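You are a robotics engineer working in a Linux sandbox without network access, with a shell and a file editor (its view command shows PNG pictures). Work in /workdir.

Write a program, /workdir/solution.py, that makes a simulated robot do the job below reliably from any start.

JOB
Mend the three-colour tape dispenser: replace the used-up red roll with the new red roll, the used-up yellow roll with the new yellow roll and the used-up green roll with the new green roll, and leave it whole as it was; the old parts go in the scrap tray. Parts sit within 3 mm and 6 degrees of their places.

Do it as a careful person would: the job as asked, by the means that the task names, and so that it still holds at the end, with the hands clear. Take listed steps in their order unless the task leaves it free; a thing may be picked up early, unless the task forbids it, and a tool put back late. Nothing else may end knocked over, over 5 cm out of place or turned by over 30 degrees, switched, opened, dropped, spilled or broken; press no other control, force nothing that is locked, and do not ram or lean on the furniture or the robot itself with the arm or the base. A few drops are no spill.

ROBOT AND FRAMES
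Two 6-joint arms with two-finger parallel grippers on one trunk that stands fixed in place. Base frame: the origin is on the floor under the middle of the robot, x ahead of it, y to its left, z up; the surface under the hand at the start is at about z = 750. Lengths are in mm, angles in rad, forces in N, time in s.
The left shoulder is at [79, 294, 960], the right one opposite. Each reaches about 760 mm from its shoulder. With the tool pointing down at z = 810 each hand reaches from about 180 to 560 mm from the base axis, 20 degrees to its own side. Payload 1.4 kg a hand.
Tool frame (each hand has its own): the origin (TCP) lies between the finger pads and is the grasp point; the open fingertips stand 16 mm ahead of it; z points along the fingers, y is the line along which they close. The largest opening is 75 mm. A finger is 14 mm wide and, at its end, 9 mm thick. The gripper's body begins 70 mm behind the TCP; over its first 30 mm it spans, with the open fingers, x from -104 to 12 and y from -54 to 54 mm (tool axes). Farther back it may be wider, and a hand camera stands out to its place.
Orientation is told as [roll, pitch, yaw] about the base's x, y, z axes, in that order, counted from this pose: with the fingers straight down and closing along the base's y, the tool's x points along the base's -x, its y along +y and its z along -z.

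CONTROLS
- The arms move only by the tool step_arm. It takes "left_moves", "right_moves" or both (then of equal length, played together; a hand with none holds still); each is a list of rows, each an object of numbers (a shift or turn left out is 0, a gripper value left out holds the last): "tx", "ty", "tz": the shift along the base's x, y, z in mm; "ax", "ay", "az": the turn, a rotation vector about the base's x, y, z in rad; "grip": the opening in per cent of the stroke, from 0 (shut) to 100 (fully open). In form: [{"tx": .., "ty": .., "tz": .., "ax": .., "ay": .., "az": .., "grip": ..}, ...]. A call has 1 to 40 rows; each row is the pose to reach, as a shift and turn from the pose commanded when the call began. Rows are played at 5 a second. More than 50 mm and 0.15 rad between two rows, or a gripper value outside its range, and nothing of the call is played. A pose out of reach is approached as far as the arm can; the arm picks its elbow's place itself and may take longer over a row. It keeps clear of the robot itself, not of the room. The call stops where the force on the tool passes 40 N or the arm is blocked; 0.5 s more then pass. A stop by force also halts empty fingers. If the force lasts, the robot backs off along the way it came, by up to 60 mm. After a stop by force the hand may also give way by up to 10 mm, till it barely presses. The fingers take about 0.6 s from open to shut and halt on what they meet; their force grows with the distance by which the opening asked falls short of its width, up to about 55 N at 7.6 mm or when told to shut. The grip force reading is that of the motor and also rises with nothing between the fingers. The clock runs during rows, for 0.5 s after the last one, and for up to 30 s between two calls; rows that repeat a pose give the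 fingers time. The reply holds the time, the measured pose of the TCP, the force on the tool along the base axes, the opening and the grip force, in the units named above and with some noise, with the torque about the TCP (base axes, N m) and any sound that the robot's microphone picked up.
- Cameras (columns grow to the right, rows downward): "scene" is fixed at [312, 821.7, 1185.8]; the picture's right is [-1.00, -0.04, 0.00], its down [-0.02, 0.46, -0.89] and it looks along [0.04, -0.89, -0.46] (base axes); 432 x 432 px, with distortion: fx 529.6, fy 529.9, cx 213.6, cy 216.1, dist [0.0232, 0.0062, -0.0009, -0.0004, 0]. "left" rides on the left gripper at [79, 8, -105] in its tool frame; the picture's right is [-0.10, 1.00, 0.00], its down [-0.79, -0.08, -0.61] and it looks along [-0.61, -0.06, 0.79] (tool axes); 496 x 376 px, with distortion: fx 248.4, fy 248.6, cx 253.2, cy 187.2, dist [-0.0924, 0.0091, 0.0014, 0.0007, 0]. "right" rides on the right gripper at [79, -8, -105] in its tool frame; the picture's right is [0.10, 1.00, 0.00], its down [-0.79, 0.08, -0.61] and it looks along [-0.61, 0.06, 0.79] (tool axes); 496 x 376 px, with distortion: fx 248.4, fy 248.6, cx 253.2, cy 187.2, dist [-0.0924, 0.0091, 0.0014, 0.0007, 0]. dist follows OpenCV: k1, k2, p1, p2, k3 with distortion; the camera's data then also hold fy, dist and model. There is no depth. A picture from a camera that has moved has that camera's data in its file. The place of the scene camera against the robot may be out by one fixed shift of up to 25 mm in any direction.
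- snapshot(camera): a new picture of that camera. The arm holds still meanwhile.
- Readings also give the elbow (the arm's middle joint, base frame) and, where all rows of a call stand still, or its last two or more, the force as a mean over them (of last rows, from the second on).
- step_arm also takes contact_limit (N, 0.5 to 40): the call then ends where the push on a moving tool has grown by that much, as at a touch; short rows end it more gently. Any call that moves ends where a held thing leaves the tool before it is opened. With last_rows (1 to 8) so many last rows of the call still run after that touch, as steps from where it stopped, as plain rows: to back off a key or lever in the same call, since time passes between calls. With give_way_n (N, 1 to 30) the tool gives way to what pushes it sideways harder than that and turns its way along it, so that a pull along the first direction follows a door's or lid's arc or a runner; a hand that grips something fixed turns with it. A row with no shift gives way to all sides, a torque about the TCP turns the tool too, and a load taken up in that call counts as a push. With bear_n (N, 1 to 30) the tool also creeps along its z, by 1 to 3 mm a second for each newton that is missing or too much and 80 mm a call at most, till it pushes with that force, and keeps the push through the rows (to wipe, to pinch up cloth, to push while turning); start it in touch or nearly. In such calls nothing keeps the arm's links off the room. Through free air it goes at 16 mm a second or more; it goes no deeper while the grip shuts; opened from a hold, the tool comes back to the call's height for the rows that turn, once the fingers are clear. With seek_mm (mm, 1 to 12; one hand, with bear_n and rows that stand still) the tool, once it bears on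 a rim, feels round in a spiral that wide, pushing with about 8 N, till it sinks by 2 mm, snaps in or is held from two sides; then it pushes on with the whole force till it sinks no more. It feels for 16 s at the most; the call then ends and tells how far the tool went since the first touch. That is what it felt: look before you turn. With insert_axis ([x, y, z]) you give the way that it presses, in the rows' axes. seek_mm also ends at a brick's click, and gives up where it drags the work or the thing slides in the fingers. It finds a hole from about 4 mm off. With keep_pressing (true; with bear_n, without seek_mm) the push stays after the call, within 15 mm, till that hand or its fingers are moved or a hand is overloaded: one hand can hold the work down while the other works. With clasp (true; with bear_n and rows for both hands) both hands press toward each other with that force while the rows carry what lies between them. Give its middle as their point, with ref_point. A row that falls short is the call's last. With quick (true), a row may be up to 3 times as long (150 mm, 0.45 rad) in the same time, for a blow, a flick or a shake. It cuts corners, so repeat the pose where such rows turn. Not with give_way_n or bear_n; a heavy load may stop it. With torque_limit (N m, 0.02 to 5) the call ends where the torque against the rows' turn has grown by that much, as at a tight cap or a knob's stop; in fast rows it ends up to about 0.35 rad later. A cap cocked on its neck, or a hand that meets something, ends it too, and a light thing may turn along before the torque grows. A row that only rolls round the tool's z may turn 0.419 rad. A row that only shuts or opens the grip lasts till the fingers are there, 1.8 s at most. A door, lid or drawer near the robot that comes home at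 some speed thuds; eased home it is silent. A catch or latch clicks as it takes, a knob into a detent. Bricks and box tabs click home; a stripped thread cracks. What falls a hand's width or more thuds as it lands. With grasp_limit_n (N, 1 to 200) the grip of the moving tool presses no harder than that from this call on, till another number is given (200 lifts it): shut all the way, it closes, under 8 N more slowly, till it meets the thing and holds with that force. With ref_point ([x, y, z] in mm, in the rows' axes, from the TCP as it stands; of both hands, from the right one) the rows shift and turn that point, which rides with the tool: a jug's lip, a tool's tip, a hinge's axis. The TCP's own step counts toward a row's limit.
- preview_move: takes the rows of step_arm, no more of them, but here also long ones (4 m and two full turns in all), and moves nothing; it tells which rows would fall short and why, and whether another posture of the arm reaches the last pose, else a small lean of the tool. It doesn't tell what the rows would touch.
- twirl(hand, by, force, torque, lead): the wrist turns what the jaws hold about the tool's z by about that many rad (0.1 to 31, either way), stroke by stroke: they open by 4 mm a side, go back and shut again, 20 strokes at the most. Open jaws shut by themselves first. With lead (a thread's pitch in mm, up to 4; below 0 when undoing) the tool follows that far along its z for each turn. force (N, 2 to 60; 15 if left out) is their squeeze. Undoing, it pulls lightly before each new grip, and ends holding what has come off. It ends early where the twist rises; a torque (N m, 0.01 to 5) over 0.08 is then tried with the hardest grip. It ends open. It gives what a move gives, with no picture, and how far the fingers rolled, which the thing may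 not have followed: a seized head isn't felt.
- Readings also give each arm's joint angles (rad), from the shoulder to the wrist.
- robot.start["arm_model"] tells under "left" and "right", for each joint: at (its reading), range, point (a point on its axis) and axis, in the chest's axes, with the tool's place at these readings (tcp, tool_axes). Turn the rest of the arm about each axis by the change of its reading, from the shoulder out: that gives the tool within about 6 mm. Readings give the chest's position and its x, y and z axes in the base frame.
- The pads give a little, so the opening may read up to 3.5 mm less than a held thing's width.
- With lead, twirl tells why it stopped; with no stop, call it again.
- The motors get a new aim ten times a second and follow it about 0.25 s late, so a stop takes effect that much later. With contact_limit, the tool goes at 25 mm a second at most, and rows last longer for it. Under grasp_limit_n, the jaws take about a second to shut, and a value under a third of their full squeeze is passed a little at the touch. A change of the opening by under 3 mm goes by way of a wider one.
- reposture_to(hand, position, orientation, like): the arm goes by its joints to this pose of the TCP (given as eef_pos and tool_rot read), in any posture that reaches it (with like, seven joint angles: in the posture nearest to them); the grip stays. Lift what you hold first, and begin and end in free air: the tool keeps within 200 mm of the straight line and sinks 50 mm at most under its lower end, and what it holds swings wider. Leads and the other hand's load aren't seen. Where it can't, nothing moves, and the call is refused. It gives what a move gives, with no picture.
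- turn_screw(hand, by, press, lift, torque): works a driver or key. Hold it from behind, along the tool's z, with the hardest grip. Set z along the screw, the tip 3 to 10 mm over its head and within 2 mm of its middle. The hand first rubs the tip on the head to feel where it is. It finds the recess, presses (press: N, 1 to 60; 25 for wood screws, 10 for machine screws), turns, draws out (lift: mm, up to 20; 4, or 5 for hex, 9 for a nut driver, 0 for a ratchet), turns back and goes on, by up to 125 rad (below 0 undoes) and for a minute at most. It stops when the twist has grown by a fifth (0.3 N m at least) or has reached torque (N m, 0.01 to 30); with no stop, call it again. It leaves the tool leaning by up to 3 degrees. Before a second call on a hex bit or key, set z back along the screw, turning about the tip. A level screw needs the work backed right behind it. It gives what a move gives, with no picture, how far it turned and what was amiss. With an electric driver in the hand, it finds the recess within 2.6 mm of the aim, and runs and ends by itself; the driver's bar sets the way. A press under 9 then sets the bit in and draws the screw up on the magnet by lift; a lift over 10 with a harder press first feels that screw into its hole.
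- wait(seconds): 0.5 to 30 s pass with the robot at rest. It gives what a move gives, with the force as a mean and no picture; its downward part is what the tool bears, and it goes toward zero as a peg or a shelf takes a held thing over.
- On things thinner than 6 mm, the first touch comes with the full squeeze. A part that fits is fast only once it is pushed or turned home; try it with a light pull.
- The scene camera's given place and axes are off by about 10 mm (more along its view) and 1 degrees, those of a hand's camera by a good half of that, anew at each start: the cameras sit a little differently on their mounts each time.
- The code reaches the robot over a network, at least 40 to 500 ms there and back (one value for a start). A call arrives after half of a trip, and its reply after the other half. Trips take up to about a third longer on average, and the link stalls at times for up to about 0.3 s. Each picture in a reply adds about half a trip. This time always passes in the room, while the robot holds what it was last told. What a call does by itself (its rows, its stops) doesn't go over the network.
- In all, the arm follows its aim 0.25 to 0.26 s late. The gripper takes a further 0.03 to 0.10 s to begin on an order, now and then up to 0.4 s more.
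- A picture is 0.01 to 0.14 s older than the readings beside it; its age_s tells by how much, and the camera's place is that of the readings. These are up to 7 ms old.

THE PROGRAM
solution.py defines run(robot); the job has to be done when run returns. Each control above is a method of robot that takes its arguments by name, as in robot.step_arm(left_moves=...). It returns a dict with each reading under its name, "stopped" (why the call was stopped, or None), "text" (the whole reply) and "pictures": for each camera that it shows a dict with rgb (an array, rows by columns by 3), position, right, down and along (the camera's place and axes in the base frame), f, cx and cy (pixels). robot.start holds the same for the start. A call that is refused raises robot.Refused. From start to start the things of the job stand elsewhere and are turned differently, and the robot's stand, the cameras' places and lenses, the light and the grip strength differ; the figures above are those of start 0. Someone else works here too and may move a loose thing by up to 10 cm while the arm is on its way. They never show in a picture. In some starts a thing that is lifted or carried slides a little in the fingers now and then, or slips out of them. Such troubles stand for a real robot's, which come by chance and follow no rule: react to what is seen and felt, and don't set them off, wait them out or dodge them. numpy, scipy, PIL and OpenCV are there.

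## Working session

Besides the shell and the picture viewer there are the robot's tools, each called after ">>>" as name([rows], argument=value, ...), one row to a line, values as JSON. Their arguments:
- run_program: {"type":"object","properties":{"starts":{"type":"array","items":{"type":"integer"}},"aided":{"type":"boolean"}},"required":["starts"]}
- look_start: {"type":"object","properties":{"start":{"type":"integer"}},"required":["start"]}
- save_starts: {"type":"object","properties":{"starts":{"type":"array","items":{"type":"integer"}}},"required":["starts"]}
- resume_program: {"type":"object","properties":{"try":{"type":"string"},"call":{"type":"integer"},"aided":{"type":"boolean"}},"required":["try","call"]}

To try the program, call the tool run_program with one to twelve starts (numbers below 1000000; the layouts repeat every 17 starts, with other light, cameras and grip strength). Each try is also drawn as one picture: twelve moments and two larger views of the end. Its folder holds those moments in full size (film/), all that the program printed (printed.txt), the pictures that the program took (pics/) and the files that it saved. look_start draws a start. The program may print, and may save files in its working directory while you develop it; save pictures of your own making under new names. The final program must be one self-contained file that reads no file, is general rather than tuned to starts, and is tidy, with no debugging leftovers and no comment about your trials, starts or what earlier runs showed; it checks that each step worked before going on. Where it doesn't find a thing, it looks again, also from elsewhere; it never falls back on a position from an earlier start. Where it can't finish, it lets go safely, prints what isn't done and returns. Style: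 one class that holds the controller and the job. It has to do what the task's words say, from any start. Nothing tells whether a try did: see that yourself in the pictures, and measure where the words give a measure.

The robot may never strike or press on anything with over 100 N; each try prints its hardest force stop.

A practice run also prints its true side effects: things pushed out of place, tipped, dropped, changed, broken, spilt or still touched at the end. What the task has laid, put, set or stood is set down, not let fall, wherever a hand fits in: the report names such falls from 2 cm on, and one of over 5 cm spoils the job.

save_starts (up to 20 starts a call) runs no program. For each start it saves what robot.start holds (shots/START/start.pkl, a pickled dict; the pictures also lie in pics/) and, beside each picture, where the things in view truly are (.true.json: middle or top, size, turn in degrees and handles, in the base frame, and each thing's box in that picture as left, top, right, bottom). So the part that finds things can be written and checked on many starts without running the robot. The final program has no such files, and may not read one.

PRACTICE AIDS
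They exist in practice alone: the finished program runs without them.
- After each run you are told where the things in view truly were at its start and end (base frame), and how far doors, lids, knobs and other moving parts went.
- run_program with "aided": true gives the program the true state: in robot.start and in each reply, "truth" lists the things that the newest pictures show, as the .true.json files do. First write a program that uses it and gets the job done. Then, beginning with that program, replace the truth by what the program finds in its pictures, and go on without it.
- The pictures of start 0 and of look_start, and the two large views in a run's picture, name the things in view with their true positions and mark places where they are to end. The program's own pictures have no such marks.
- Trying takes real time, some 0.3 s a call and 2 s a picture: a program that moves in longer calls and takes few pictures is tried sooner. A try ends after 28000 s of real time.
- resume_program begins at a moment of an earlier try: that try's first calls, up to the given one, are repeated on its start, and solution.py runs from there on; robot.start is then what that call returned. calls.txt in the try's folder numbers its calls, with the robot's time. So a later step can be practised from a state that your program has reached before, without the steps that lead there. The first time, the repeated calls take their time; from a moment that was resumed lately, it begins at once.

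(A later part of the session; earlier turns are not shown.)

```bash
cd /workdir && cat dev.py && cat S2 G V
```

```text
# development wrapper: logs, overlays and truth comparison around the real program
import glob,os,pickle,time,traceback,sys
SRC=''.join(open(f).read() for f in sorted(glob.glob('/workdir/src/[a-z]_*.py')))
for a,b in(('spread=np.linalg.inv(H))','spread=np.linalg.inv(H),pixels=pixels,good=good)'),('        return max((f for f in fits if agreement(f) > 0.42','        self.fits = fits; return max((f for f in fits if agreement(f) > 0.42'),('Record(zero=','Record(used=used, zero='),('width=width, cost=cost','width=width, room=room, cost=cost')):
    assert a in SRC,a;SRC=SRC.replace(a,b)
open('/tmp/built.py','w').write(SRC)
exec(compile(SRC,'/tmp/built.py','exec'))
np.set_printoptions(precision=1,suppress=True,linewidth=200)
BUDGET=900;MAXREC=12;DROPS=None
if os.path.exists('/workdir/drops.py'): exec(open('/workdir/drops.py').read())
G=Record(rec=0,log=None,n=0,t=0,truth={},view=None,fits=[],calls=[],step='')
def say(*a):
    if G.log: print(f'[{G.n} t{G.t:.0f}]',*a,file=G.log,flush=True)
def draw(v,fits,s=2):
    im=cv2.resize((np.clip(v.image/200,0,1)**.75*255).astype(np.uint8),None,fx=s,fy=s,interpolation=cv2.INTER_CUBIC)
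    for f in fits:
        if not hasattr(f,'pixels'): continue
        for q,g in zip(f.pixels,f.good):
            cv2.circle(im,tuple(((q+.5)*s*16-8).astype(int).tolist()),12,(0,255,255) if g else (255,0,255),-1,cv2.LINE_AA,4)
    return im
VIEWS=[]
_fit=fit
def fit(view,model,guess,slack,play,keep=3):
    f=_fit(view,model,guess,slack,play,keep)
    if not hasattr(view,'fits'): view.fits=[];VIEWS.append(view)
    view.fits.append(f);f.guess=guess
    return f
def flush(keep=0):
    while len(VIEWS)>keep:
        v=VIEWS.pop(0)
        if hasattr(v,'n'): cv2.imwrite(f'dbg/{v.n:03d}_{v.hand.name[0]}.jpg',draw(v,[f for f in v.fits if f.score>.35] or v.fits)[...,::-1],[1,88]);save(G.m,v)
class Spy:
    def __init__(s,r): s.r=r;s.start=r.start;s.Refused=r.Refused;s.keep(r.start)
    def keep(s,res):
        for t in res.get('truth',[]):
            if 'centre' in t and t['name']!='ribbed spindle': G.truth[t['name']]=t
        sp=[t for t in res.get('truth',[]) if t['name']=='ribbed spindle']
        if 'truth' in res: G.spindles=sp;G.fresh=res['truth']
        G.t=res.get('t',G.t)
    def __getattr__(s,k):
        def call(**kw):
            if G.n>=BUDGET: raise KeyboardInterrupt('budget')
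            res=getattr(s.r,k)(**kw);G.n+=1;s.keep(res)
            odd=[l[:200] for l in res['text'].split('\n') if any(w in l for w in('reach','heard','short','left the','slip','meet'))]
            if odd or res.get('stopped'): say('!!',k,res.get('stopped'),odd)
            G.calls.append((k,kw,{a:b for a,b in res.items() if a!='pictures'}))
            return res
        return call
def tru(name):
    t=G.truth.get(name);return None if t is None else np.array(t['centre'])
def desc(T): return f'{T[:3,3]} ax{np.round(T[:3,0]*100).astype(int)}'
class Dev(Mender):
    def view_from(s,hand,picture):
        v=super().view_from(hand,picture);v.n=G.n;v.picture=picture;v.truth=getattr(G,'fresh',None);return v
    def learn(s,view,found):
        b=s.belief.copy();seen=view.camera@found.T
        stands=pose(turn(Z*b[38]),(*b[36:38],795))
        super().learn(view,found)
        say(f'  learn {view.hand.name} v{view.n} {found.score:.2f}/{found.count} miss',seen[:3,3]-stands[:3,3],np.degrees(turn_of(seen@inverse(stands))),'REJECTED' if (b==s.belief).all() else '')
    def look(s,hand):
        before=hand.holds if hand.held else None
        v=super().look(hand)
        if hand.held:
            f=G.state;raw=hand.camera@f.T
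            say(f'  held {hand.held.name} {f.score:.2f}/{f.count}',desc(raw),'was',desc(before),'w',hand.width,'sp',hand.held.spindle)
        v.step=G.step;v.held=hand.held and hand.held.name;v.holds=getattr(hand,'holds',None)
        return v
    def measure(s,view,model,guess,slack,play,keep=3):
        f=super().measure(view,model,guess,slack,play,keep)
        if sys._getframe(1).f_code.co_name not in('<listcomp>','best'): say(f'  measure v{getattr(view,"n","")} {f.score:.2f}/{f.count}',desc(f.place),'off',f.place[:3,3]-guess[:3,3],f'{angle(f.place[:3,0],guess[:3,0]):.1f}deg')
        return f
    def settle(s,hand,T,*a,**k):
        n=G.n;ok=super().settle(hand,T,*a,**k);now=s.tool(hand)
        say(f'  settle {hand.name} {G.n-n} calls err',now[:3,3]-T[:3,3],f'{np.degrees(apart(now,T)[1]):.1f}deg',ok);return ok
    def shut(s,hand,force,width):
        ok=super().shut(hand,force,width);say(f'  shut {hand.name} for {width} w',hand.width,ok,'other moved',s.tool(hand.other)[:3,3]-getattr(s,'p0',s.tool(hand.other)[:3,3]) if G.step in('meet',) else '');return ok
    def meeting(s,holder,grips,width):
        p=super().meeting(holder,grips,width)
        say('  meeting',p and (desc(p.place),f'room {hands_apart(inverse(holder.holds),holder.width,p.T,width):.1f} body {bodies_apart(inverse(holder.holds),p.T):.1f} grip',desc(inverse(p.T)),'q',solve(holder.arm,p.place@inverse(holder.holds)),solve(holder.other.arm,p.place@p.T)));return p
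    def approach(s,hand,T,gaps,way=Z):
        s.p0=s.tool(hand.other)[:3,3]
        super().approach(hand,T,gaps,way)
        if gaps: say(f'  approach {hand.name} to {gaps[-1]} err',s.tool(hand)[:3,3]-T[:3,3]-way*gaps[-1],'q3 %.2f'%hand.q[2])
    def spot(s,view,thing,near,*a):
        f=super().spot(view,thing,near,*a)
        if not a:
            b=f or max(s.fits,key=lambda f:f.score*f.count*f.paint**4,default=None)
            say(f'  spot v{view.n} {thing.name}','FOUND' if f else 'none',b and f'{desc(b.place)} sp {b.spindle} {b.score:.2f}/{b.count} paint {b.paint:.2f}')
            if not hasattr(view,'fits'): view.fits=[];VIEWS.append(view)
            if b and hasattr(b,'pixels'): b.guess=b.T;view.fits.append(b)
        return f
    def over(s,hand,thing,planner,opening=None):
        p=super().over(hand,thing,planner,opening)
        h=s.relief(thing)
        say(f'  over {hand.name} {thing.name} cost {p.cost:.0f} crowd {s.crowding(p.T,p.width,h):.0f} walls {in_side_walls(apply(p.T,hand_points(p.width+SPARE)),s.place_of(thing)).sum()} at',s.place_of(thing)[:3,3],'y',np.round(p.T[:3,1]*100))
        d={k:v for k,v in s.__dict__.items() if k!='robot'}
        pickle.dump((d,hand.name,thing.name,p),open(f'dbg/over_{G.n:03d}.pkl','wb'))
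        return p
    def with_spindle(s,view,thing,found):
        f=G.state=super().with_spindle(view,thing,found)
        if f is not found or f.paint<.8: say(f'  state v{view.n} {thing.name} {thing.spindle}->{f.spindle} {f.score:.2f}/{f.count} paint {f.paint:.2f} (was {found.score:.2f} {found.paint:.2f})')
        return f
    def send(s,hand,path,opening=None,**o):
        t=hand.held
        if DROPS and t and opening is None and len(path)>3 and t.colour not in G.dropped:
            kind=('spindle' if t.radius==DRUM else ('core' if t.spindle is None else 'old') if t.radius==CORE else None if t.spindle is None else 'fast' if t.fast else 'loose')
            who=[sys._getframe(k).f_code.co_name for k in(1,2,3)]
            lift=who[1:]==['withdraw','pick'];carry=who[0]=='follow'
            if kind==G.want[t.colour] and(carry and G.rng.random()<.8 or lift and G.rng.random()<.25):
                G.dropped.add(t.colour);k=len(path)-1 if lift else int(G.rng.integers(1,min(len(path),18)))
                rows=[dict(zip(("tx","ty","tz","ax","ay","az"),difference(T,hand.read).tolist())) for T in path[:k+2]]
                rows[k]['grip']=float(min(100,100*(hand.width+8)/STROKE));rows.append({**rows[-1],'grip':0.})
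                r=s.robot.step_arm(**{hand.name+'_moves':rows});s.read(r);hand.lead=np.zeros(6)
                say('DROP',t.name,kind,'lift' if lift else f'row {k}/{len(path)}',s.tool(hand)[:3,3]);raise Trouble('forced drop')
        return super().send(hand,path,opening,**o)
    def recover(s):
        G.rec+=1
        if not isinstance(sys.exc_info()[1],(Trouble,type(None))): say('Error',traceback.format_exc()[-700:])
        if G.rec>MAXREC: say('RECOVER',sys.exc_info()[1]);raise KeyboardInterrupt('too many recoveries')
        say('RECOVER',sys.exc_info()[1]);say('  truth',[(t['name'],t['centre'],t.get('tilt')) for t in getattr(G,'fresh',[]) if any(k in t['name'] for k in('red','yellow','green','ribbed')) and 'centre' in t and abs(t['centre'][2]-795)>1]);super().recover();say('  holds',[(h.held and h.held.name,h.width) for h in s.hands])
def save(s,v):
    hand=v.hand
    pickle.dump(dict(picture=v.picture,hand=hand.name,q=v.q,width=v.width,other=v.other,camera=v.camera,mount=hand.camera,solids=v.solids,truth=v.truth,step=getattr(v,'step',''),
        held=getattr(v,'held',None),holds=getattr(v,'holds',None),fits=[(f.T,f.guess,f.score,f.count) for f in getattr(v,'fits',[])],dispenser=s.dispenser),open(f'dbg/{v.n:03d}_{hand.name[0]}.pkl','wb'))
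def traced(name):
    base=getattr(Mender,name)
    def f(s,*a,**k):
        G.step=name;say('==',name,*[getattr(x,'name',x) for x in a if isinstance(x,str) or hasattr(x,'name')])
        try: r=base(s,*a,**k)
        except Trouble as e: raise
        if name=='share_work': say('  keeper',s.keeper.name)
        if name=='survey':
            for h in s.hands:
                say('cam',h.name,h.camera[:3,3],'terms',np.degrees(s.belief[h.terms]).round(2).tolist())
            say('dispenser',desc(s.dispenser),tru('used-up yellow roll'),'tray',s.tray is not None and desc(s.tray),tru('scrap tray'))
            for c in COLOURS: say(c,s.rolls[c].place is not None and s.rolls[c].place[:3,3],tru(c+' roll'))
            cv2.imwrite('dbg/bare.png',np.uint8(255-s.relief()[::-1,::-1]*3))
        flush(2);return r
    setattr(Dev,name,f)
for name in STEPS if 'STEPS' in globals() else 'survey hand_over meet scrap draw_spindle thread seat push_home inspect search pick put_down set_aside find_tray share_work'.split():
    if hasattr(Mender,name): traced(name)
def run(robot):
    os.makedirs('dbg',exist_ok=True);G.log=open('log.txt','w');t0=time.process_time()
    m=Dev(Spy(robot));G.m=m
    if DROPS:
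        G.rng=np.random.default_rng(int(np.asarray(robot.start['pictures']['scene']['rgb'],int).sum())+SALT);G.dropped=set()
        G.want={c:G.rng.choice(list(DROPS),p=np.array(list(DROPS.values()))/sum(DROPS.values())) for c in COLOURS};say('want',G.want)
    try: m.mend()
    except Trouble as e: say('END',e)
    except KeyboardInterrupt as e: say('ABORT',e)
    except Exception: say(traceback.format_exc()[-900:])
    say('DONE' if all(t.done for t in m.things[:6]) else 'UNFINISHED');flush();pickle.dump(G.calls,open('calls.pkl','wb'));say('cpu',time.process_time()-t0)
#!/bin/bash
# short story of a run: drops, recoveries, finds
r=${1%%:*}; s=${1#*:}; [ "$s" = "$1" ] && s='*'
for d in runs/$(printf %03d $((10#$r)))_start$s; do echo "#### $d"; grep -E "DROP|RECOVER|FOUND|Error|left the|ABORT|DONE|UNFIN|== set_aside|keeper right|state .*[0-9e]->" $d/log.txt | grep -v "forced drop" | grep -vE "state .* (None->None|0->0|15.0->15.0)" | sed -E 's/ +/ /g; s/ t[0-9]+\]/]/; s/step_arm stopped in//; s/; the commanded.*//' | cut -c1-135 | awk '{k=$0; sub(/^\[[0-9]+\] /,"",k); if(k!=p) print; p=k}' | head -${2:-45}; done
#!/bin/bash
# G run:start first last [width] : log lines between two calls
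r=${1%%:*}; s=${1#*:}
grep -v "learn\| 0 calls\|  truth\|  holds" runs/$(printf %03d $((10#$r)))_start$s/log.txt | awk -F'[][ ]' -v a=$2 -v b=$3 '$2>=a && $2<=b' | sed -E 's/ +/ /g; s/ t[0-9]+\]/]/' | cut -c1-${4:-170}
#!/usr/bin/env python3
# V run start:call ... -> v/m.jpg : crops round the fits of saved looks
import sys,glob,numpy as np,cv2,pickle
from mont import mont
from dev import make_view,project
r=int(sys.argv[1]);ims=[];labs=[];full=False;cols=4
for a in sys.argv[2:]:
    if a=='full': full=True;continue
    if ':' in a: s,a=a.split(':')
    f=glob.glob(f'/workdir/runs/{r:03d}_start{s}/dbg/{int(a):03d}_*.jpg')
    if not f: print('missing',s,a);continue
    im=cv2.imread(f[0])[...,::-1]
    if full: im=cv2.resize(im,None,fx=.62,fy=.62,interpolation=cv2.INTER_AREA)
    else:
        d=pickle.load(open(f[0][:-3]+'pkl','rb'));v=make_view(d['picture'])
        c=project(v,d['fits'][-1][0][:3,3])*2 if d['fits'] else np.array([496,300.])
        c=np.clip(c,[190,170],[802,582]).astype(int);im=im[c[1]-170:c[1]+170,c[0]-190:c[0]+190]
    ims.append(np.ascontiguousarray(im));labs.append(f'{s}:{a}')
mont(ims,'/workdir/v/m.jpg',3 if full else 5,1.0,labels=labs)
```

```bash
cd /workdir && cat src/g_plan.py src/h_job.py | head -330
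```

```text
    # ---------------------------------------------------------------------------- planning

    def bay(self, colour):
        return self.dispenser @ shift(X * BAY[colour])

    def in_bay(self, colour, place):
        """Whether both pins lie in the slots, the right way round and within 3 mm along them.
        Toward the collar's side the wall itself stops the roll well within that."""
        local = inverse(self.bay(colour)) @ place
        return -3 < local[0, 3] < 5 and norm(local[1:3, 3]) < 3.2 and angle(local[:3, 0], X) < 6

    def place_of(self, thing):
        return self.bay(thing.colour) if self.bays[thing.colour] is thing else thing.place

    def holder(self, thing):
        return next((hand for hand in self.hands if hand.held is thing), None)

    def relief(self, but=None):
        """How high things other than the dispenser may stand on each cell of the desk."""
        heights, marked = np.where(self.bare > 0, 0.0, 35.0), False
        cells = np.dstack([CELLS, np.full(heights.shape, TABLE)])
        if but and but.place is not None:
            # Seen from afar, a thing hides the desk round it; there the close views count.
            middle, radius = but.place[:3, 3], max(but.radius, 20)
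            heights *= np.select([cells_near(middle, radius + 11), cells_near(middle, radius + 27)], [0, 0.3], 1)
            marked = mended_edges(self.edges, middle) | (self.bumps > 0)
        heights[self.on_dispenser(cells, 11)] = 12
        if self.tray is not None:
            beyond = (np.abs(apply(inverse(self.tray), cells)[..., :2]) - TRAY.half).max(2)
            heights[beyond < 10] = TRAY.rim
            heights[beyond < -10] = 0
        heights[marked] = 35
        for thing in self.things:
            if thing.place is not None and thing is not but:
                heights[cells_near(thing.place[:3, 3], max(thing.radius, 20) + 6)] = 2 * (thing.place[2, 3] - TABLE) + 4
        return np.maximum(heights, 1.5 * cv2.GaussianBlur(heights, (0, 0), 3))

    @staticmethod
    def crowding(T, width, heights):
        """How much of a hand that closes on this width dips into what may stand on the desk."""
        points = apply(T, np.r_[hand_points(width + SPARE), hand_points(width)])
        below = heights[cell_of(points)]
        return np.maximum(0, TABLE + below + 4 - points[:, 2])[below > 1].sum() / 5

    def plan(self, hand, place, grips, width, heights):
        """The reachable tool pose, with one of these grips on a round thing at this place, that
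        keeps the hand clearest of all around it and the arm most at ease; None if there is none."""
        outline, walls = hand_points(width + SPARE), moved(self.dispenser, DISPENSER_SOLIDS)
        floor, options = min(TABLE + TRAY.floor, place[2, 3] - max(HALF, width / 2 * norm(place[:2, 0]))), []
        surroundings = place[:3, 3] + lattice((40, 20), (0, 1), (0, 1))
        for rank, grip in enumerate(grips):
            poses = place @ ROLLED[::1 if from_side(grip) else 3] @ inverse(grip)
            for T, q, raised in zip(poses, solve(hand.arm, poses), solve(hand.arm, shift(Z * HOVER) @ poses)):
                if T[2, 2] > -0.6 or abs(T[2, 1]) > 0.5 or margin(hand.arm, q) < REACH_MARGIN:
                    continue
                points = apply(T, outline)
                room = clearance(points, walls)
                if room > -1.5 and points[:, 2].min() > floor + 1:
                    eye = apply(T, hand.camera[:3, 3]) + Z * HOVER
                    hidden = (entry(surroundings - eye, moved(shift(-eye), TRUNK)[0]) < 1).mean()
                    strain = (15 * abs(q[5]) + np.interp(min(q[2], raised[2]), (0.4, 0.8, 1.1), (260, 36, 0))
                              + 200 * max(0, 0.3 - margin(hand.arm, q)))
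                    tight = (np.interp(room, (-2, 5, 14), (275, 100, 0)) + 4 * max(0, 25 - clearance(points, TRUNK))
                             + 12 * in_side_walls(points, place).sum() + self.crowding(T, width, heights))
                    cost = tight + strain + 12 * rank + 150 * abs(T[2, 1]) + 300 * hidden
                    options.append(Record(T=T, grip=grip, width=width, cost=cost))
        options.sort(key=lambda option: option.cost)
        return next((option for option in options if self.reaches(hand, option.T, 45)), None)

    def plan_pick(self, hand, thing, grips):
        return self.plan(hand, self.place_of(thing), grips, 2 * max(thing.radius, COLLAR), self.relief(thing))

    def plan_thread(self, roll, grips):
        return self.plan(self.helper, roll.place @ shift(X * STANDS_OUT), grips, 2 * COLLAR, self.relief(roll))

    def plan_seat(self, roll, grips):
        return self.plan(self.keeper, self.bay(roll.colour), grips, 2 * ROLL, self.relief())

    @staticmethod
    def good_grips(planner, roll, grips):
        """The grips with which a later step is about as easy as it can be, the best first."""
        plans = [plan for plan in (planner(roll, [grip]) for grip in grips) if plan]
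        costs = [plan.cost + 2 * rank for rank, plan in enumerate(plans)]
        return [plans[k].grip for k in np.argsort(costs) if costs[k] < min(costs) + 40]

    def share_work(self, roll):
        """Choose which hand is to work at a roll's bay; it had best reach the scrap tray too."""
        costs = []
        for self.keeper, self.helper in (self.hands, self.hands[::-1]):
            seat = self.plan_seat(roll, ROLL_GRIPS)
            thread = roll.place is not None and self.plan_thread(roll, COLLAR_GRIPS)
            far = self.tray is None or norm(self.tray[:2, 3] - self.keeper.arm.points[0][:2]) > 610
            costs.append((seat.cost if seat else 999) + (min(thread.cost, 60) if thread else 60)
                         + (0 if self.keeper is self.porter() else 110 if far else 25))
        self.keeper, self.helper = self.hands if costs[0] <= costs[1] else self.hands[::-1]

    def porter(self, core=None):
        """The hand that holds a used-up roll if it reaches the scrap tray, or else the one by the tray."""
        holder = core and self.holder(core)
        if holder and self.tray is not None and self.scrap_spot(holder) is not None:
            return holder
        return self.left if self.tray is None or self.tray[1, 3] > -30 else self.right

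    @staticmethod
    def rests(hand, point, headings):
        """The poses in which what a hand holds can be set down on a point. A spindle that is held
        by its nose is tipped so far that it comes to lie on its side."""
        radius, steep = hand.held.radius, abs(hand.holds[2, 0])
        lying = [shift(point + Z * (radius + (radius == DRUM))) @ spin(Z, heading) for heading in headings]
        standing = [axis_pose(point + Z * (PIN if radius == DRUM else HALF), Z, X)]
        if from_nose(hand.holds):
            standing = [shift(point + Z * (PIN - 1)) @ spin(Z, heading) @ spin(Y, rise)
                        for heading in headings for rise in ((30, 40, 66) if radius == DRUM else (66,))]
        return lying * int(steep < 0.85) + standing * int(steep > 0.5)

    def scrap_spot(self, hand):
        """A free place in the scrap tray for what a hand holds, in the tray's frame; None if there is none."""
        heights, options = self.relief(), []
        others = [core.place[:2, 3] for core in self.cores.values() if core.place is not None]
        for point in lattice((52, 26), (26, 26), (0, 1)) + Z * TRAY.floor:
            room = min([norm(apply(self.tray, point)[:2] - other) for other in others], default=99)
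            for place in self.rests(hand, point, range(0, 360, 45)) if room > 36 else ():
                plan = self.plan(hand, self.tray @ place, [hand.holds], 2 * CORE, heights)
                if plan:
                    options.append((plan.cost - min(room, 70) - 0.3 * abs(point[0]), place))
        return cheapest(options)

    def bare_places(self, hands, radius):
        """Points of the desk with free room round them and near these hands, the best first."""
        room = cv2.distanceTransform(np.uint8(self.relief() < 15), cv2.DIST_L2, 5) * CELL
        room[self.on_dispenser(np.dstack([CELLS, np.full(room.shape, TABLE)]), radius + 15)] = 0
        stretch = np.max([np.linalg.norm(CELLS - hand.arm.points[0][:2], axis=2) for hand in hands], 0)
        merit = np.minimum(room, 65) - 0.25 * np.maximum(stretch - 450, 0) - 0.5 * np.maximum(310 - CELLS[..., 0], 0)
        merit[(room < radius + 8) | (CELLS[..., 0] < 240) | (np.abs(CELLS[..., 1]) > 340)] = -np.inf
        if self.tray is not None:
            merit[cells_near(self.tray[:3, 3], 100)] = -np.inf
        while merit.max() > -np.inf:
            point = np.r_[CELLS[np.unravel_index(merit.argmax(), merit.shape)], TABLE]
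            merit[cells_near(point, 30)] = -np.inf
            yield point

    def free_spot(self, hand):
        """A bare place for what a hand holds; if it can be, where the hand that will need it can take it."""
        thing, heights = hand.held, self.relief()
        user = (self.keeper, self.side_grips(thing)[:2]) if from_side(hand.holds) else (self.helper, TOP_GRIPS[:3])
        if from_nose(hand.holds):
            user = self.keeper, self.side_grips(thing)
        if thing.radius == CORE and thing.spindle is None:
            user = self.porter(), user[1]
        for grips in ([(hand, [hand.holds]), user], [(hand, [hand.holds])]):
            options = []
            for rank, point in enumerate(islice(self.bare_places([h for h, _ in grips], thing.radius), 15)):
                for place in self.rests(hand, point, range(0, 360, 30)):
                    plans = [self.plan(h, place, choice, 2 * thing.radius, heights) for h, choice in grips]
                    if all(plans):
                        on_collar = max(0, -place[2, 0] - 0.55)
                        options.append((sum(plan.cost for plan in plans) + 10 * rank + 400 * on_collar, place))
                if options and min(cost for cost, _ in options) < 50 + 20 * rank:
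                    break
            if options:
                return cheapest(options)
        raise Trouble(f"there is no free place for the {thing.name}")

    @staticmethod
    def side_grips(thing):
        return {DRUM: DRUM_GRIPS, CORE: CORE_GRIPS, ROLL: ROLL_GRIPS}[thing.radius]

    @staticmethod
    def end_grips(thing):
        return SPINDLE_GRIPS if thing.radius == DRUM else TOP_GRIPS

    @staticmethod
    def odd_grips(thing):
        """Grips that are good only for getting a thing out of an awkward place."""
        bare = thing.radius == DRUM
        sides = [in_hand(tilt, -6 * bare, 10) for tilt in (90, -90, 77, -103, 67, -113, 54, -126)]
        ends = [in_hand(tilt, 0, 18) for tilt in (-18, -9, 24, 31, 0, 15)] if bare else TOP_GRIPS
        return sides + [grip @ spin(Y, 180) for grip in ends]

    @staticmethod
    def pairings(holds, held_width, grips, width):
        """The roomiest ways to add one of these grips to a hold, with the fingers of both hands between
        each other: the room, less the grip's rank, and the second hand's pose in the thing's frame."""
        own, pairs = inverse(holds), {}
        for rank, grip in enumerate(grips):
            for T in ROLLED @ inverse(grip):
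                if abs(T[:3, 1] @ own[:3, 1]) < 0.5:
                    room = min(hands_apart(own, held_width, T, width + spare) for spare in (0, SPARE))
                    if room > 0.8:
                        room = min(room, bodies_apart(own, T) - 3, 6)
                        kind = (np.cross(T[:3, 1], own[:3, 1])[0] > 0, grip[0, 0] > 0)
                        pairs.setdefault(kind, []).append((room - 1.5 * max(0, ROOMY - room) - rank, T))
        return [max(ways, key=lambda way: way[0]) for ways in pairs.values()]

    def meeting(self, holder, grips, width):
        """Where in the air to hold a thing, and the other hand's pose in that thing's frame for one
        of these grips. None if the hands don't fit together, or if that has been tried twice with this hold."""
        if holder.meetings > 1:
            return None
        taker, own = holder.other, inverse(holder.holds)
        now = self.tool(holder) @ holder.holds
        upward = -1 if from_nose(holder.holds) else 1
        places = np.r_[(IN_THE_AIR[:, None] @ spin(Z, 90 - 90 * upward) @ ROLLED[::3]).reshape(-1, 4, 4), [now]]
        over_tray = self.tray is not None and cells_near(self.tray[:3, 3], 80)
        heights = cv2.blur(np.maximum(self.relief(), TRAY.rim * over_tray), (25, 25))[cell_of(places[:, :3, 3])]
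        corners, options = np.concatenate(hand_parts(STROKE)), []
        for room, T in self.pairings(holder.holds, holder.width, grips, width):
            poses = [(holder, places @ own), (taker, places @ T), (taker, places @ T @ shift(BACK * 80))]
            ease = np.min([margin(hand.arm, solve(hand.arm, P)) for hand, P in poses], 0)
            low = np.min([(P[:, 2, :3] @ corners.T).min(1) + P[:, 2, 3] for _, P in poses], 0)
            spread = sum(SIDE[hand.name] * (P[:, 1, :3] @ hand.arm.wrist + P[:, 1, 3]) for hand, P in poses[:2])
            merit = (100 * np.minimum(ease, 0.5) + np.interp(spread, (60, 170, 200), (-30, 25, 30))
                     + 8 * room - 0.5 * heights - 10 * sum(P[:, 2, 2] for _, P in poses[:2])
                     + 3 * (places[:, :3, :3] * now[:3, :3]).sum((1, 2)))
            merit[-1] += 20
            merit -= 50 * holder.meetings * (np.abs(places - now)[:, :3, 3].max(1) < 40)
            tips_out = upward * places[:, 2, 0] < 0.2
            merit[(ease < REACH_MARGIN) | (low < SAFE_HEIGHT) | (spread < 60) | tips_out] = -np.inf
            options += [(merit[k], places[k], T) for k in np.argsort(-merit)[:20] if merit[k] > -np.inf]
        plans = []
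        for merit, place, T in options:
            if self.reaches(holder, place @ own) and all(
                    self.reaches(taker, place @ T @ shift(BACK * gap)) for gap in (0, 80)):
                gap = bodies_apart(self.as_read(holder, place @ own), self.as_read(taker, place @ T))
                plans.append(Record(place=place, T=T, merit=merit + 6 * min(0, gap - 2)))
        return max(plans, key=lambda plan: plan.merit, default=None)

    # ---------------------------------------------------------------------------- handling

    def sight(self, hand, thing):
        """Look at a resting thing, and note where it is now."""
        view = self.look(hand)
        if self.bays[thing.colour] is thing:
            self.need_dispenser(view)
        elif not self.locate(view, thing):
            thing.place = None
            raise Trouble(f"the {thing.name} is not where it was")
        elif thing.place is not None and not self.in_tray(thing):
            self.note_edges(view, thing)

    def need_dispenser(self, view):
        """Go on only if the view shows the dispenser; else look for it."""
        if not view.dispenser:
            self.recover()
            if not any(other.dispenser for other in self.look_around(self.dispenser[:3, 3])):
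                raise Trouble("the dispenser is nowhere to be seen")
            raise Trouble("the dispenser was not where it had been")

    def over(self, hand, thing, planner, opening=None):
        """Go above a resting thing and look at it; gives the plan, fitted to what was seen."""
        self.park(hand.other)
        plan = planner()
        for worth_turning in (40, 60, 150, 300, np.inf):
            if not plan:
                raise Trouble(f"the {thing.name} is out of the {hand.name} hand's reach")
            before = self.place_of(thing)
            self.travel(hand, shift(Z * HOVER) @ plan.T, opening)
            self.sight(hand, thing)
            change, heights, fresh = self.place_of(thing) @ inverse(before), self.relief(thing), planner()
            plan.T = change @ plan.T
            stayed = apart(self.place_of(thing), before)[0] < 9 and norm(turn_of(change)) < 0.2
            gain = fresh and self.crowding(plan.T, plan.width, heights) - self.crowding(fresh.T, plan.width, heights)
            if stayed and (not fresh or gain < worth_turning):
                return plan
            plan = fresh
        raise Trouble(f"the {thing.name} does not stay in its place")

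    def pick(self, hand, thing, grips):
        """Take up a resting thing with one of these grips, and see how it lies in the hand."""
        plan = self.over(hand, thing, lambda: self.plan_pick(hand, thing, grips), 2 * max(thing.radius, COLLAR) + SPARE)
        width = girth(thing, plan.grip)
        self.approach(hand, plan.T, (26, 14, 6, 0))
        self.settle(hand, plan.T, 1.2, 3)
        if apart(self.tool(hand), plan.T)[0] > 5 or not self.shut(hand, thing.force, width):
            for side in (-1, 1) if hand.width > width else ():
                self.bumps[cells_near(apply(plan.T, (0, side * (thing.radius + 8), 12)), 7)] = 1
            raise Trouble(f"the {hand.name} hand does not get hold of the {thing.name}")
        self.take(hand, thing, self.place_of(thing))
        if thing.spindle and not from_side(hand.holds):
            thing.spindle = 0
        self.withdraw(hand)
        self.look(hand)

    def above(self, hand, place):
        """Carry a thing to above a place and look; gives the place as the hand will have it."""
        self.park(hand.other)
        plan = self.plan(hand, place, [hand.holds], 2 * hand.held.radius, self.relief())
        if not plan:
            raise Trouble(f"a place is out of the {hand.name} hand's reach")
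        self.travel(hand, shift(Z * 55) @ plan.T)
        return plan.T @ plan.grip, self.look(hand)

    def put_down(self, hand, place):
        """Lower what a hand holds onto a place and let go; a loose spindle rises as its pin meets the desk."""
        thing, standing = hand.held, place[2, 0] > 0.9
        self.approach(hand, place @ inverse(hand.holds), (26, 14, 6, 1))
        if standing and thing.radius > DRUM and thing.spindle is not None:
            self.settle(hand, shift(Z * 1.5) @ place @ inverse(hand.holds), 3, 2)
            thing.spindle, thing.fast = STANDS_OUT, False
        self.open(hand, hand.width + SPARE)
        thing.place = None if thing.radius == DRUM and abs(place[2, 0]) > 0.3 else place
        thing.hint, thing.shifted = place[:3, 3], True
        self.withdraw(hand)

    def set_aside(self, hand):
        """Set a thing down on the bare desk. A spindle cannot stand, so it is first taken from the side."""
        if hand.held.radius == DRUM and not from_side(hand.holds) and self.hand_over(hand, DRUM_GRIPS):
            hand = hand.other
        self.put_down(hand, self.above(hand, self.free_spot(hand))[0])

    def meet(self, holder, plan, opening):
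        """Bring the free hand to what the other holds; gives that thing's place."""
        taker, thing = holder.other, holder.held
        holder.meetings += 1
        if max(apart(plan.place, self.tool(holder) @ holder.holds)) > 0.01:
            self.park(taker)
            self.travel(holder, plan.place @ inverse(holder.holds))
            self.look(holder)
        place = self.tool(holder) @ holder.holds
        way = (place @ plan.T)[:3, :3] @ BACK
        self.travel(taker, shift(way * 80) @ place @ plan.T, opening)
        for gaps, slack in (((), 16), ((45, 26), 5)):
            self.approach(taker, place @ plan.T, gaps, way)
            view = self.look(taker)
            found = self.measure(view, model_of(thing), place, slack, 0.04)
            if found.score > 0.5:
                # Where little of the thing shows, its distance is no surer than the arms' readings are.
                ray = unit(place[:3, 3] - view.camera[:3, 3]) * (found.count < 55 and thing.radius == ROLL)
                place = shift(ray * (ray @ difference(place, found.place)[:3]) / 2) @ found.place
```

```bash
cd /workdir && cat src/g_plan.py src/h_job.py | tail -n +331
```

```text
            elif not gaps:
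                raise Trouble(f"the {taker.name} hand does not see the {thing.name}")
        self.approach(taker, place @ plan.T, (19, 12, 6, 0), way)
        self.settle(taker, place @ plan.T, 1.5, 2)
        return place

    def back_off(self, hand):
        self.withdraw(hand, self.tool(hand)[:3, :3] @ BACK, 80)

    def hand_over(self, giver, grips):
        """Pass a thing to the other hand, if that can take it with one of these grips."""
        taker, thing = giver.other, giver.held
        width = girth(thing, grips[0])
        plan = not taker.held and self.meeting(giver, grips, width)
        if not plan:
            return False
        place = self.meet(giver, plan, width + SPARE)
        if not self.shut(taker, thing.force, width):
            raise Trouble(f"the {taker.name} hand closed to {taker.width} mm at the {thing.name}")
        self.take(taker, thing, place)
        self.open(giver, giver.width + 10)
        self.back_off(giver)
        self.look(taker)
        return True

    def obtain(self, thing, hand, grips, suits):
        """Get a thing into a hand with a grip that suits, by way of the other hand or the desk if need be."""
        other = hand.other
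        if not grips:
            raise Trouble(f"no grip on the {thing.name} will do")
        for _ in range(7):
            if hand.held is thing and suits(hand.holds):
                return
            if other.held is thing and not hand.held:
                if not self.hand_over(other, grips):
                    self.set_aside(other)
                continue
            taker, choice = (hand, None) if hand.held else self.taker_for(thing, hand, grips)
            if not taker.held:
                self.pick(taker, thing, choice)
            elif not (taker.held is thing and self.hand_over(taker, self.counter_grips(thing, taker.holds))):
                self.set_aside(taker)
        raise Trouble(f"the {hand.name} hand does not get a good grip on the {thing.name}")

    def counter_grips(self, thing, grip):
        return self.end_grips(thing) if from_side(grip) else self.side_grips(thing)

    def taker_for(self, thing, hand, grips):
        """Which hand should pick a thing up, and how, if it is wanted in this hand with these grips."""
        if self.place_of(thing) is None:
            self.search(thing)
        counter, every = self.counter_grips(thing, grips[0]), self.side_grips(thing) + self.end_grips(thing)
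        odd, other, width = self.odd_grips(thing), hand.other, girth(thing, grips[0])
        roomy = [grip for grip in counter
                 if any(room > ROOMY - 1 for room, _ in self.pairings(grip, girth(thing, grip), grips, width))]
        for taker, choice in ((hand, grips), (other, roomy[:3]), (other, counter), (hand, every), (other, every),
                              (other, odd), (hand, odd)):
            if self.plan_pick(taker, thing, choice):
                return taker, choice
        thing.hint, thing.place = self.place_of(thing)[:3, 3], None
        raise Trouble(f"the {thing.name} lies where neither hand can take it")

    # ---------------------------------------------------------------------------- the job

    def ready_roll(self, roll):
        """Make sure that a new roll stands where the helper can work on it with ease."""
        holder = self.holder(roll)
        if not holder:
            if roll.place is None:
                self.search(roll)
            if roll.place[2, 0] > 0.98 and self.plan_thread(roll, COLLAR_GRIPS):
                easy = self.plan_pick(self.helper, roll, TOP_GRIPS[:3])
                if roll.shifted or easy and easy.cost < 80:
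                    return
            holder = min(self.hands, key=lambda hand: getattr(self.plan_pick(hand, roll, TOP_GRIPS), "cost", np.inf))
        self.obtain(roll, holder, TOP_GRIPS, lambda grip: not from_side(grip))
        self.set_aside(holder)

    def draw_spindle(self, colour):
        """The keeper lifts the used-up roll out of its bay; the helper draws the spindle from it."""
        core, spindle, roll = self.cores[colour], self.spindles[colour], self.rolls[colour]
        keeper, hand = self.keeper, self.helper
        self.ready_roll(roll)
        self.obtain(core, keeper, CORE_GRIPS, from_side)
        plan = self.meeting(keeper, self.good_grips(self.plan_thread, roll, COLLAR_GRIPS), 2 * COLLAR)
        if not plan:
            self.set_aside(keeper)
            raise Trouble(f"the fingers do not fit round the collar of the {spindle.name}")
        place = self.meet(keeper, plan, 2 * COLLAR + 12)
        for back in (1.5, 3, 5, None):
            if self.shut(hand, core.force, 2 * COLLAR):
                break
            if back is None or hand.width < 2 * COLLAR:
                raise Trouble(f"the {hand.name} hand closed to {hand.width} mm at the {spindle.name}")
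            self.open(hand, 2 * COLLAR + 10)
            self.settle(hand, place @ shift(X * back) @ plan.T, 0.8)
        self.shut(hand, spindle.force, 2 * COLLAR)
        self.take(hand, spindle, place @ shift(X * core.spindle))
        start, core.fast = self.tool(hand), False
        for distance in (24, 60):
            self.line(hand, shift(place[:3, 0] * distance) @ start, 4)
        core.spindle = None
        self.look(keeper)

    def scrap(self, colour):
        """Lay the used-up roll in the scrap tray, and see that it is there."""
        core = self.cores[colour]
        if self.tray is None:
            self.find_tray()
        if core.place is None and not self.holder(core):
            self.search(core)
        if not self.in_tray(core):
            hand = self.porter(core)
            self.obtain(core, hand, CORE_GRIPS + TOP_GRIPS, lambda grip: True)
            place = self.scrap_spot(hand)
            if place is None:
                self.find_tray()
                raise Trouble("no free place in the scrap tray is in reach")
            place, view = self.above(hand, self.tray @ place)
            place = inverse(self.tray) @ place
            self.follow_tray(view)
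            place = self.tray @ place
            if any(other.done and apart(other.place, place)[0] < 34 for other in self.cores.values()):
                raise Trouble("the place in the scrap tray is taken")
            self.put_down(hand, place)
            self.sight(hand, core)
        core.done = self.in_tray(core)

    def in_tray(self, thing):
        if thing.place is None or self.tray is None:
            return False
        local = apply(inverse(self.tray), thing.place[:3, 3])
        return (np.abs(local[:2]) < TRAY.half - 8).all() and local[2] < 35

    def thread(self, colour):
        """Put the spindle into the new roll, nose first, till its pin stands on the desk."""
        hand, spindle, roll = self.helper, self.spindles[colour], self.rolls[colour]
        self.ready_roll(roll)
        self.obtain(spindle, hand, self.good_grips(self.plan_thread, roll, SPINDLE_GRIPS),
                    lambda grip: self.plan_thread(roll, [grip]))
        plan = self.over(hand, roll, lambda: self.plan_thread(roll, [hand.holds]))
        attitude, aside = (plan.T @ plan.grip)[:3, :3], unit(plan.T[:3, 0] * (1, 1, 0)) * self.aside()

        def aim():
            return pose(attitude, roll.place[:3, 3] + Z * STANDS_OUT + aside) @ inverse(hand.holds)
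        self.approach(hand, aim(), (38, 29))
        self.sight(hand, roll)
        self.lower_into(hand, aim(), (25, 22, 19, 16, 12, 6, 1), 5.5)
        self.open(hand, 2 * COLLAR + SPARE)
        roll.spindle = STANDS_OUT
        self.withdraw(hand, distance=30)

    def push_home(self, roll):
        """The helper's fingertips push on the collar till the spindle snaps into the roll."""
        plan = self.meeting(self.keeper, PUSH_GRIPS, 0)
        if not plan:
            self.set_aside(self.keeper)
            raise Trouble(f"the spindle in the {roll.name} is out of reach")
        plan.T, self.sounds = shift(X * (roll.spindle + 2)) @ plan.T, ""
        place = self.meet(self.keeper, plan, 11)
        for depth in range(8, 45 + int(roll.spindle), 7):
            if "snap" not in self.sounds:
                self.line(self.helper, place @ shift(X * -depth) @ plan.T, 4)
        roll.spindle, roll.fast = 0, "snap" in self.sounds
        self.back_off(self.helper)
        self.look(self.keeper)
        roll.fast = roll.spindle == 0

    def seat(self, colour):
        """Lower the new roll with its spindle into the bay, and see that it sits there."""
        hand, roll = self.keeper, self.rolls[colour]
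        self.obtain(roll, hand, self.good_grips(self.plan_seat, roll, ROLL_GRIPS),
                    lambda grip: self.plan_seat(roll, [grip]))
        if not roll.fast:
            return self.push_home(roll)
        before = self.bay(colour)
        place, view = self.above(hand, before)
        self.need_dispenser(view)
        if apart(before, self.bay(colour))[0] > 15:
            raise Trouble("the dispenser is not where it was")

        def aim(along):
            return self.bay(colour) @ shift(X * along) @ inverse(before) @ place @ inverse(hand.holds)
        # The spindle enters midway between the walls, and then leans its collar toward one of them.
        midway = (NOSE - SPINDLE) / 2 + self.aside()
        self.approach(hand, aim(midway), (46, 38))
        self.look(hand)
        self.lower_into(hand, aim(midway), (33, 29, 25, 21, 15, 14), 19)
        self.lower_into(hand, aim(0.5), (9, 4, 0, 0), 8)
        if not roll.fast:
            raise Trouble(f"the spindle has come loose in the {roll.name}")
        self.open(hand, 2 * ROLL + 12)
        self.bays[colour] = roll
        self.withdraw(hand)
        self.inspect(roll, self.look(hand))

    def inspect(self, roll, view):
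        """See whether a new roll sits in its bay within 3 mm and 6 degrees."""
        bay = self.bay(roll.colour)
        found = self.measure(view, model_of(roll), bay, 10, 0.1)
        roll.done = found.score > 0.5 and self.in_bay(roll.colour, found.place)
        if not roll.done:
            self.bays[roll.colour], roll.hint = None, bay[:3, 3]
            roll.place = found.place if found.score > 0.5 else None
            raise Trouble(f"the {roll.name} does not sit in its bay")

    def recover(self):
        """After trouble: feel what the hands still hold, and get them clear."""
        for hand in self.hands:
            with suppress(Exception):
                self.send(hand, [hand.read] * 3)
        for hand in self.hands:
            if hand.held and hand.width < hand.gripped - 6:
                hand.held.hint, hand.held = self.tool(hand)[:3, 3], None
        for hand in sorted(self.hands, key=lambda hand: bool(hand.held)):
            core = hand.held and self.cores[hand.held.colour]
            if core and hand.held.radius == DRUM and core.spindle is not None:
                hand.held = None if hand.other.held is core else core
            with suppress(Exception):
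                if not hand.held:
                    self.open(hand, min(hand.width + 12, STROKE))
                if apart(self.tool(hand), self.tool(hand.other))[0] < 70:
                    self.back_off(hand)
                elif self.lowest(hand, self.tool(hand)) < TABLE + 60:
                    self.withdraw(hand)

    def attempt(self, step, *arguments):
        """Take a step, and recover if it fails; tell whether it worked."""
        try:
            step(*arguments)
        except Exception as trouble:
            print(trouble)
            self.recover()
            return False
        return True

    def renew(self, colour):
        """Take the steps that one colour still needs, each up to a few times."""
        core, roll, tries = self.cores[colour], self.rolls[colour], Counter()
        self.share_work(roll)
        while not (core.done and roll.done):
            to_scrap = not core.done and tries[self.scrap] < TRIES
            if core.spindle is not None:
                step = self.draw_spindle
            elif to_scrap and (not self.helper.held or self.porter(core).held is core):
                step = self.scrap
            else:
                step = self.thread if roll.spindle is None else self.seat
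            tries[step] += 1
            if tries[step] > TRIES or roll.done and step != self.scrap:
                return
            self.attempt(step, colour)

    def let_go(self):
        """Set down whatever the hands still hold, and take them away."""
        for hand in self.hands * 2:
            if hand.held:
                self.attempt(self.set_aside, hand)
            self.attempt(self.park, hand)

    def mend(self):
        """Do the job, with a second round for whatever the first left undone."""
        if self.attempt(self.survey) or self.attempt(self.survey):
            for colour in COLOURS * 2:
                self.attempt(self.renew, colour)
                self.let_go()
        undone = [f"the {core.name} is not in the scrap tray" for core in self.cores.values() if not core.done]
        undone += [f"the {roll.name} is not in its bay" for roll in self.rolls.values() if not roll.done]
        print(f"Not done: {'; '.join(undone)}." if undone else "The dispenser is mended.")


def run(robot):
    Mender(robot).mend()
```

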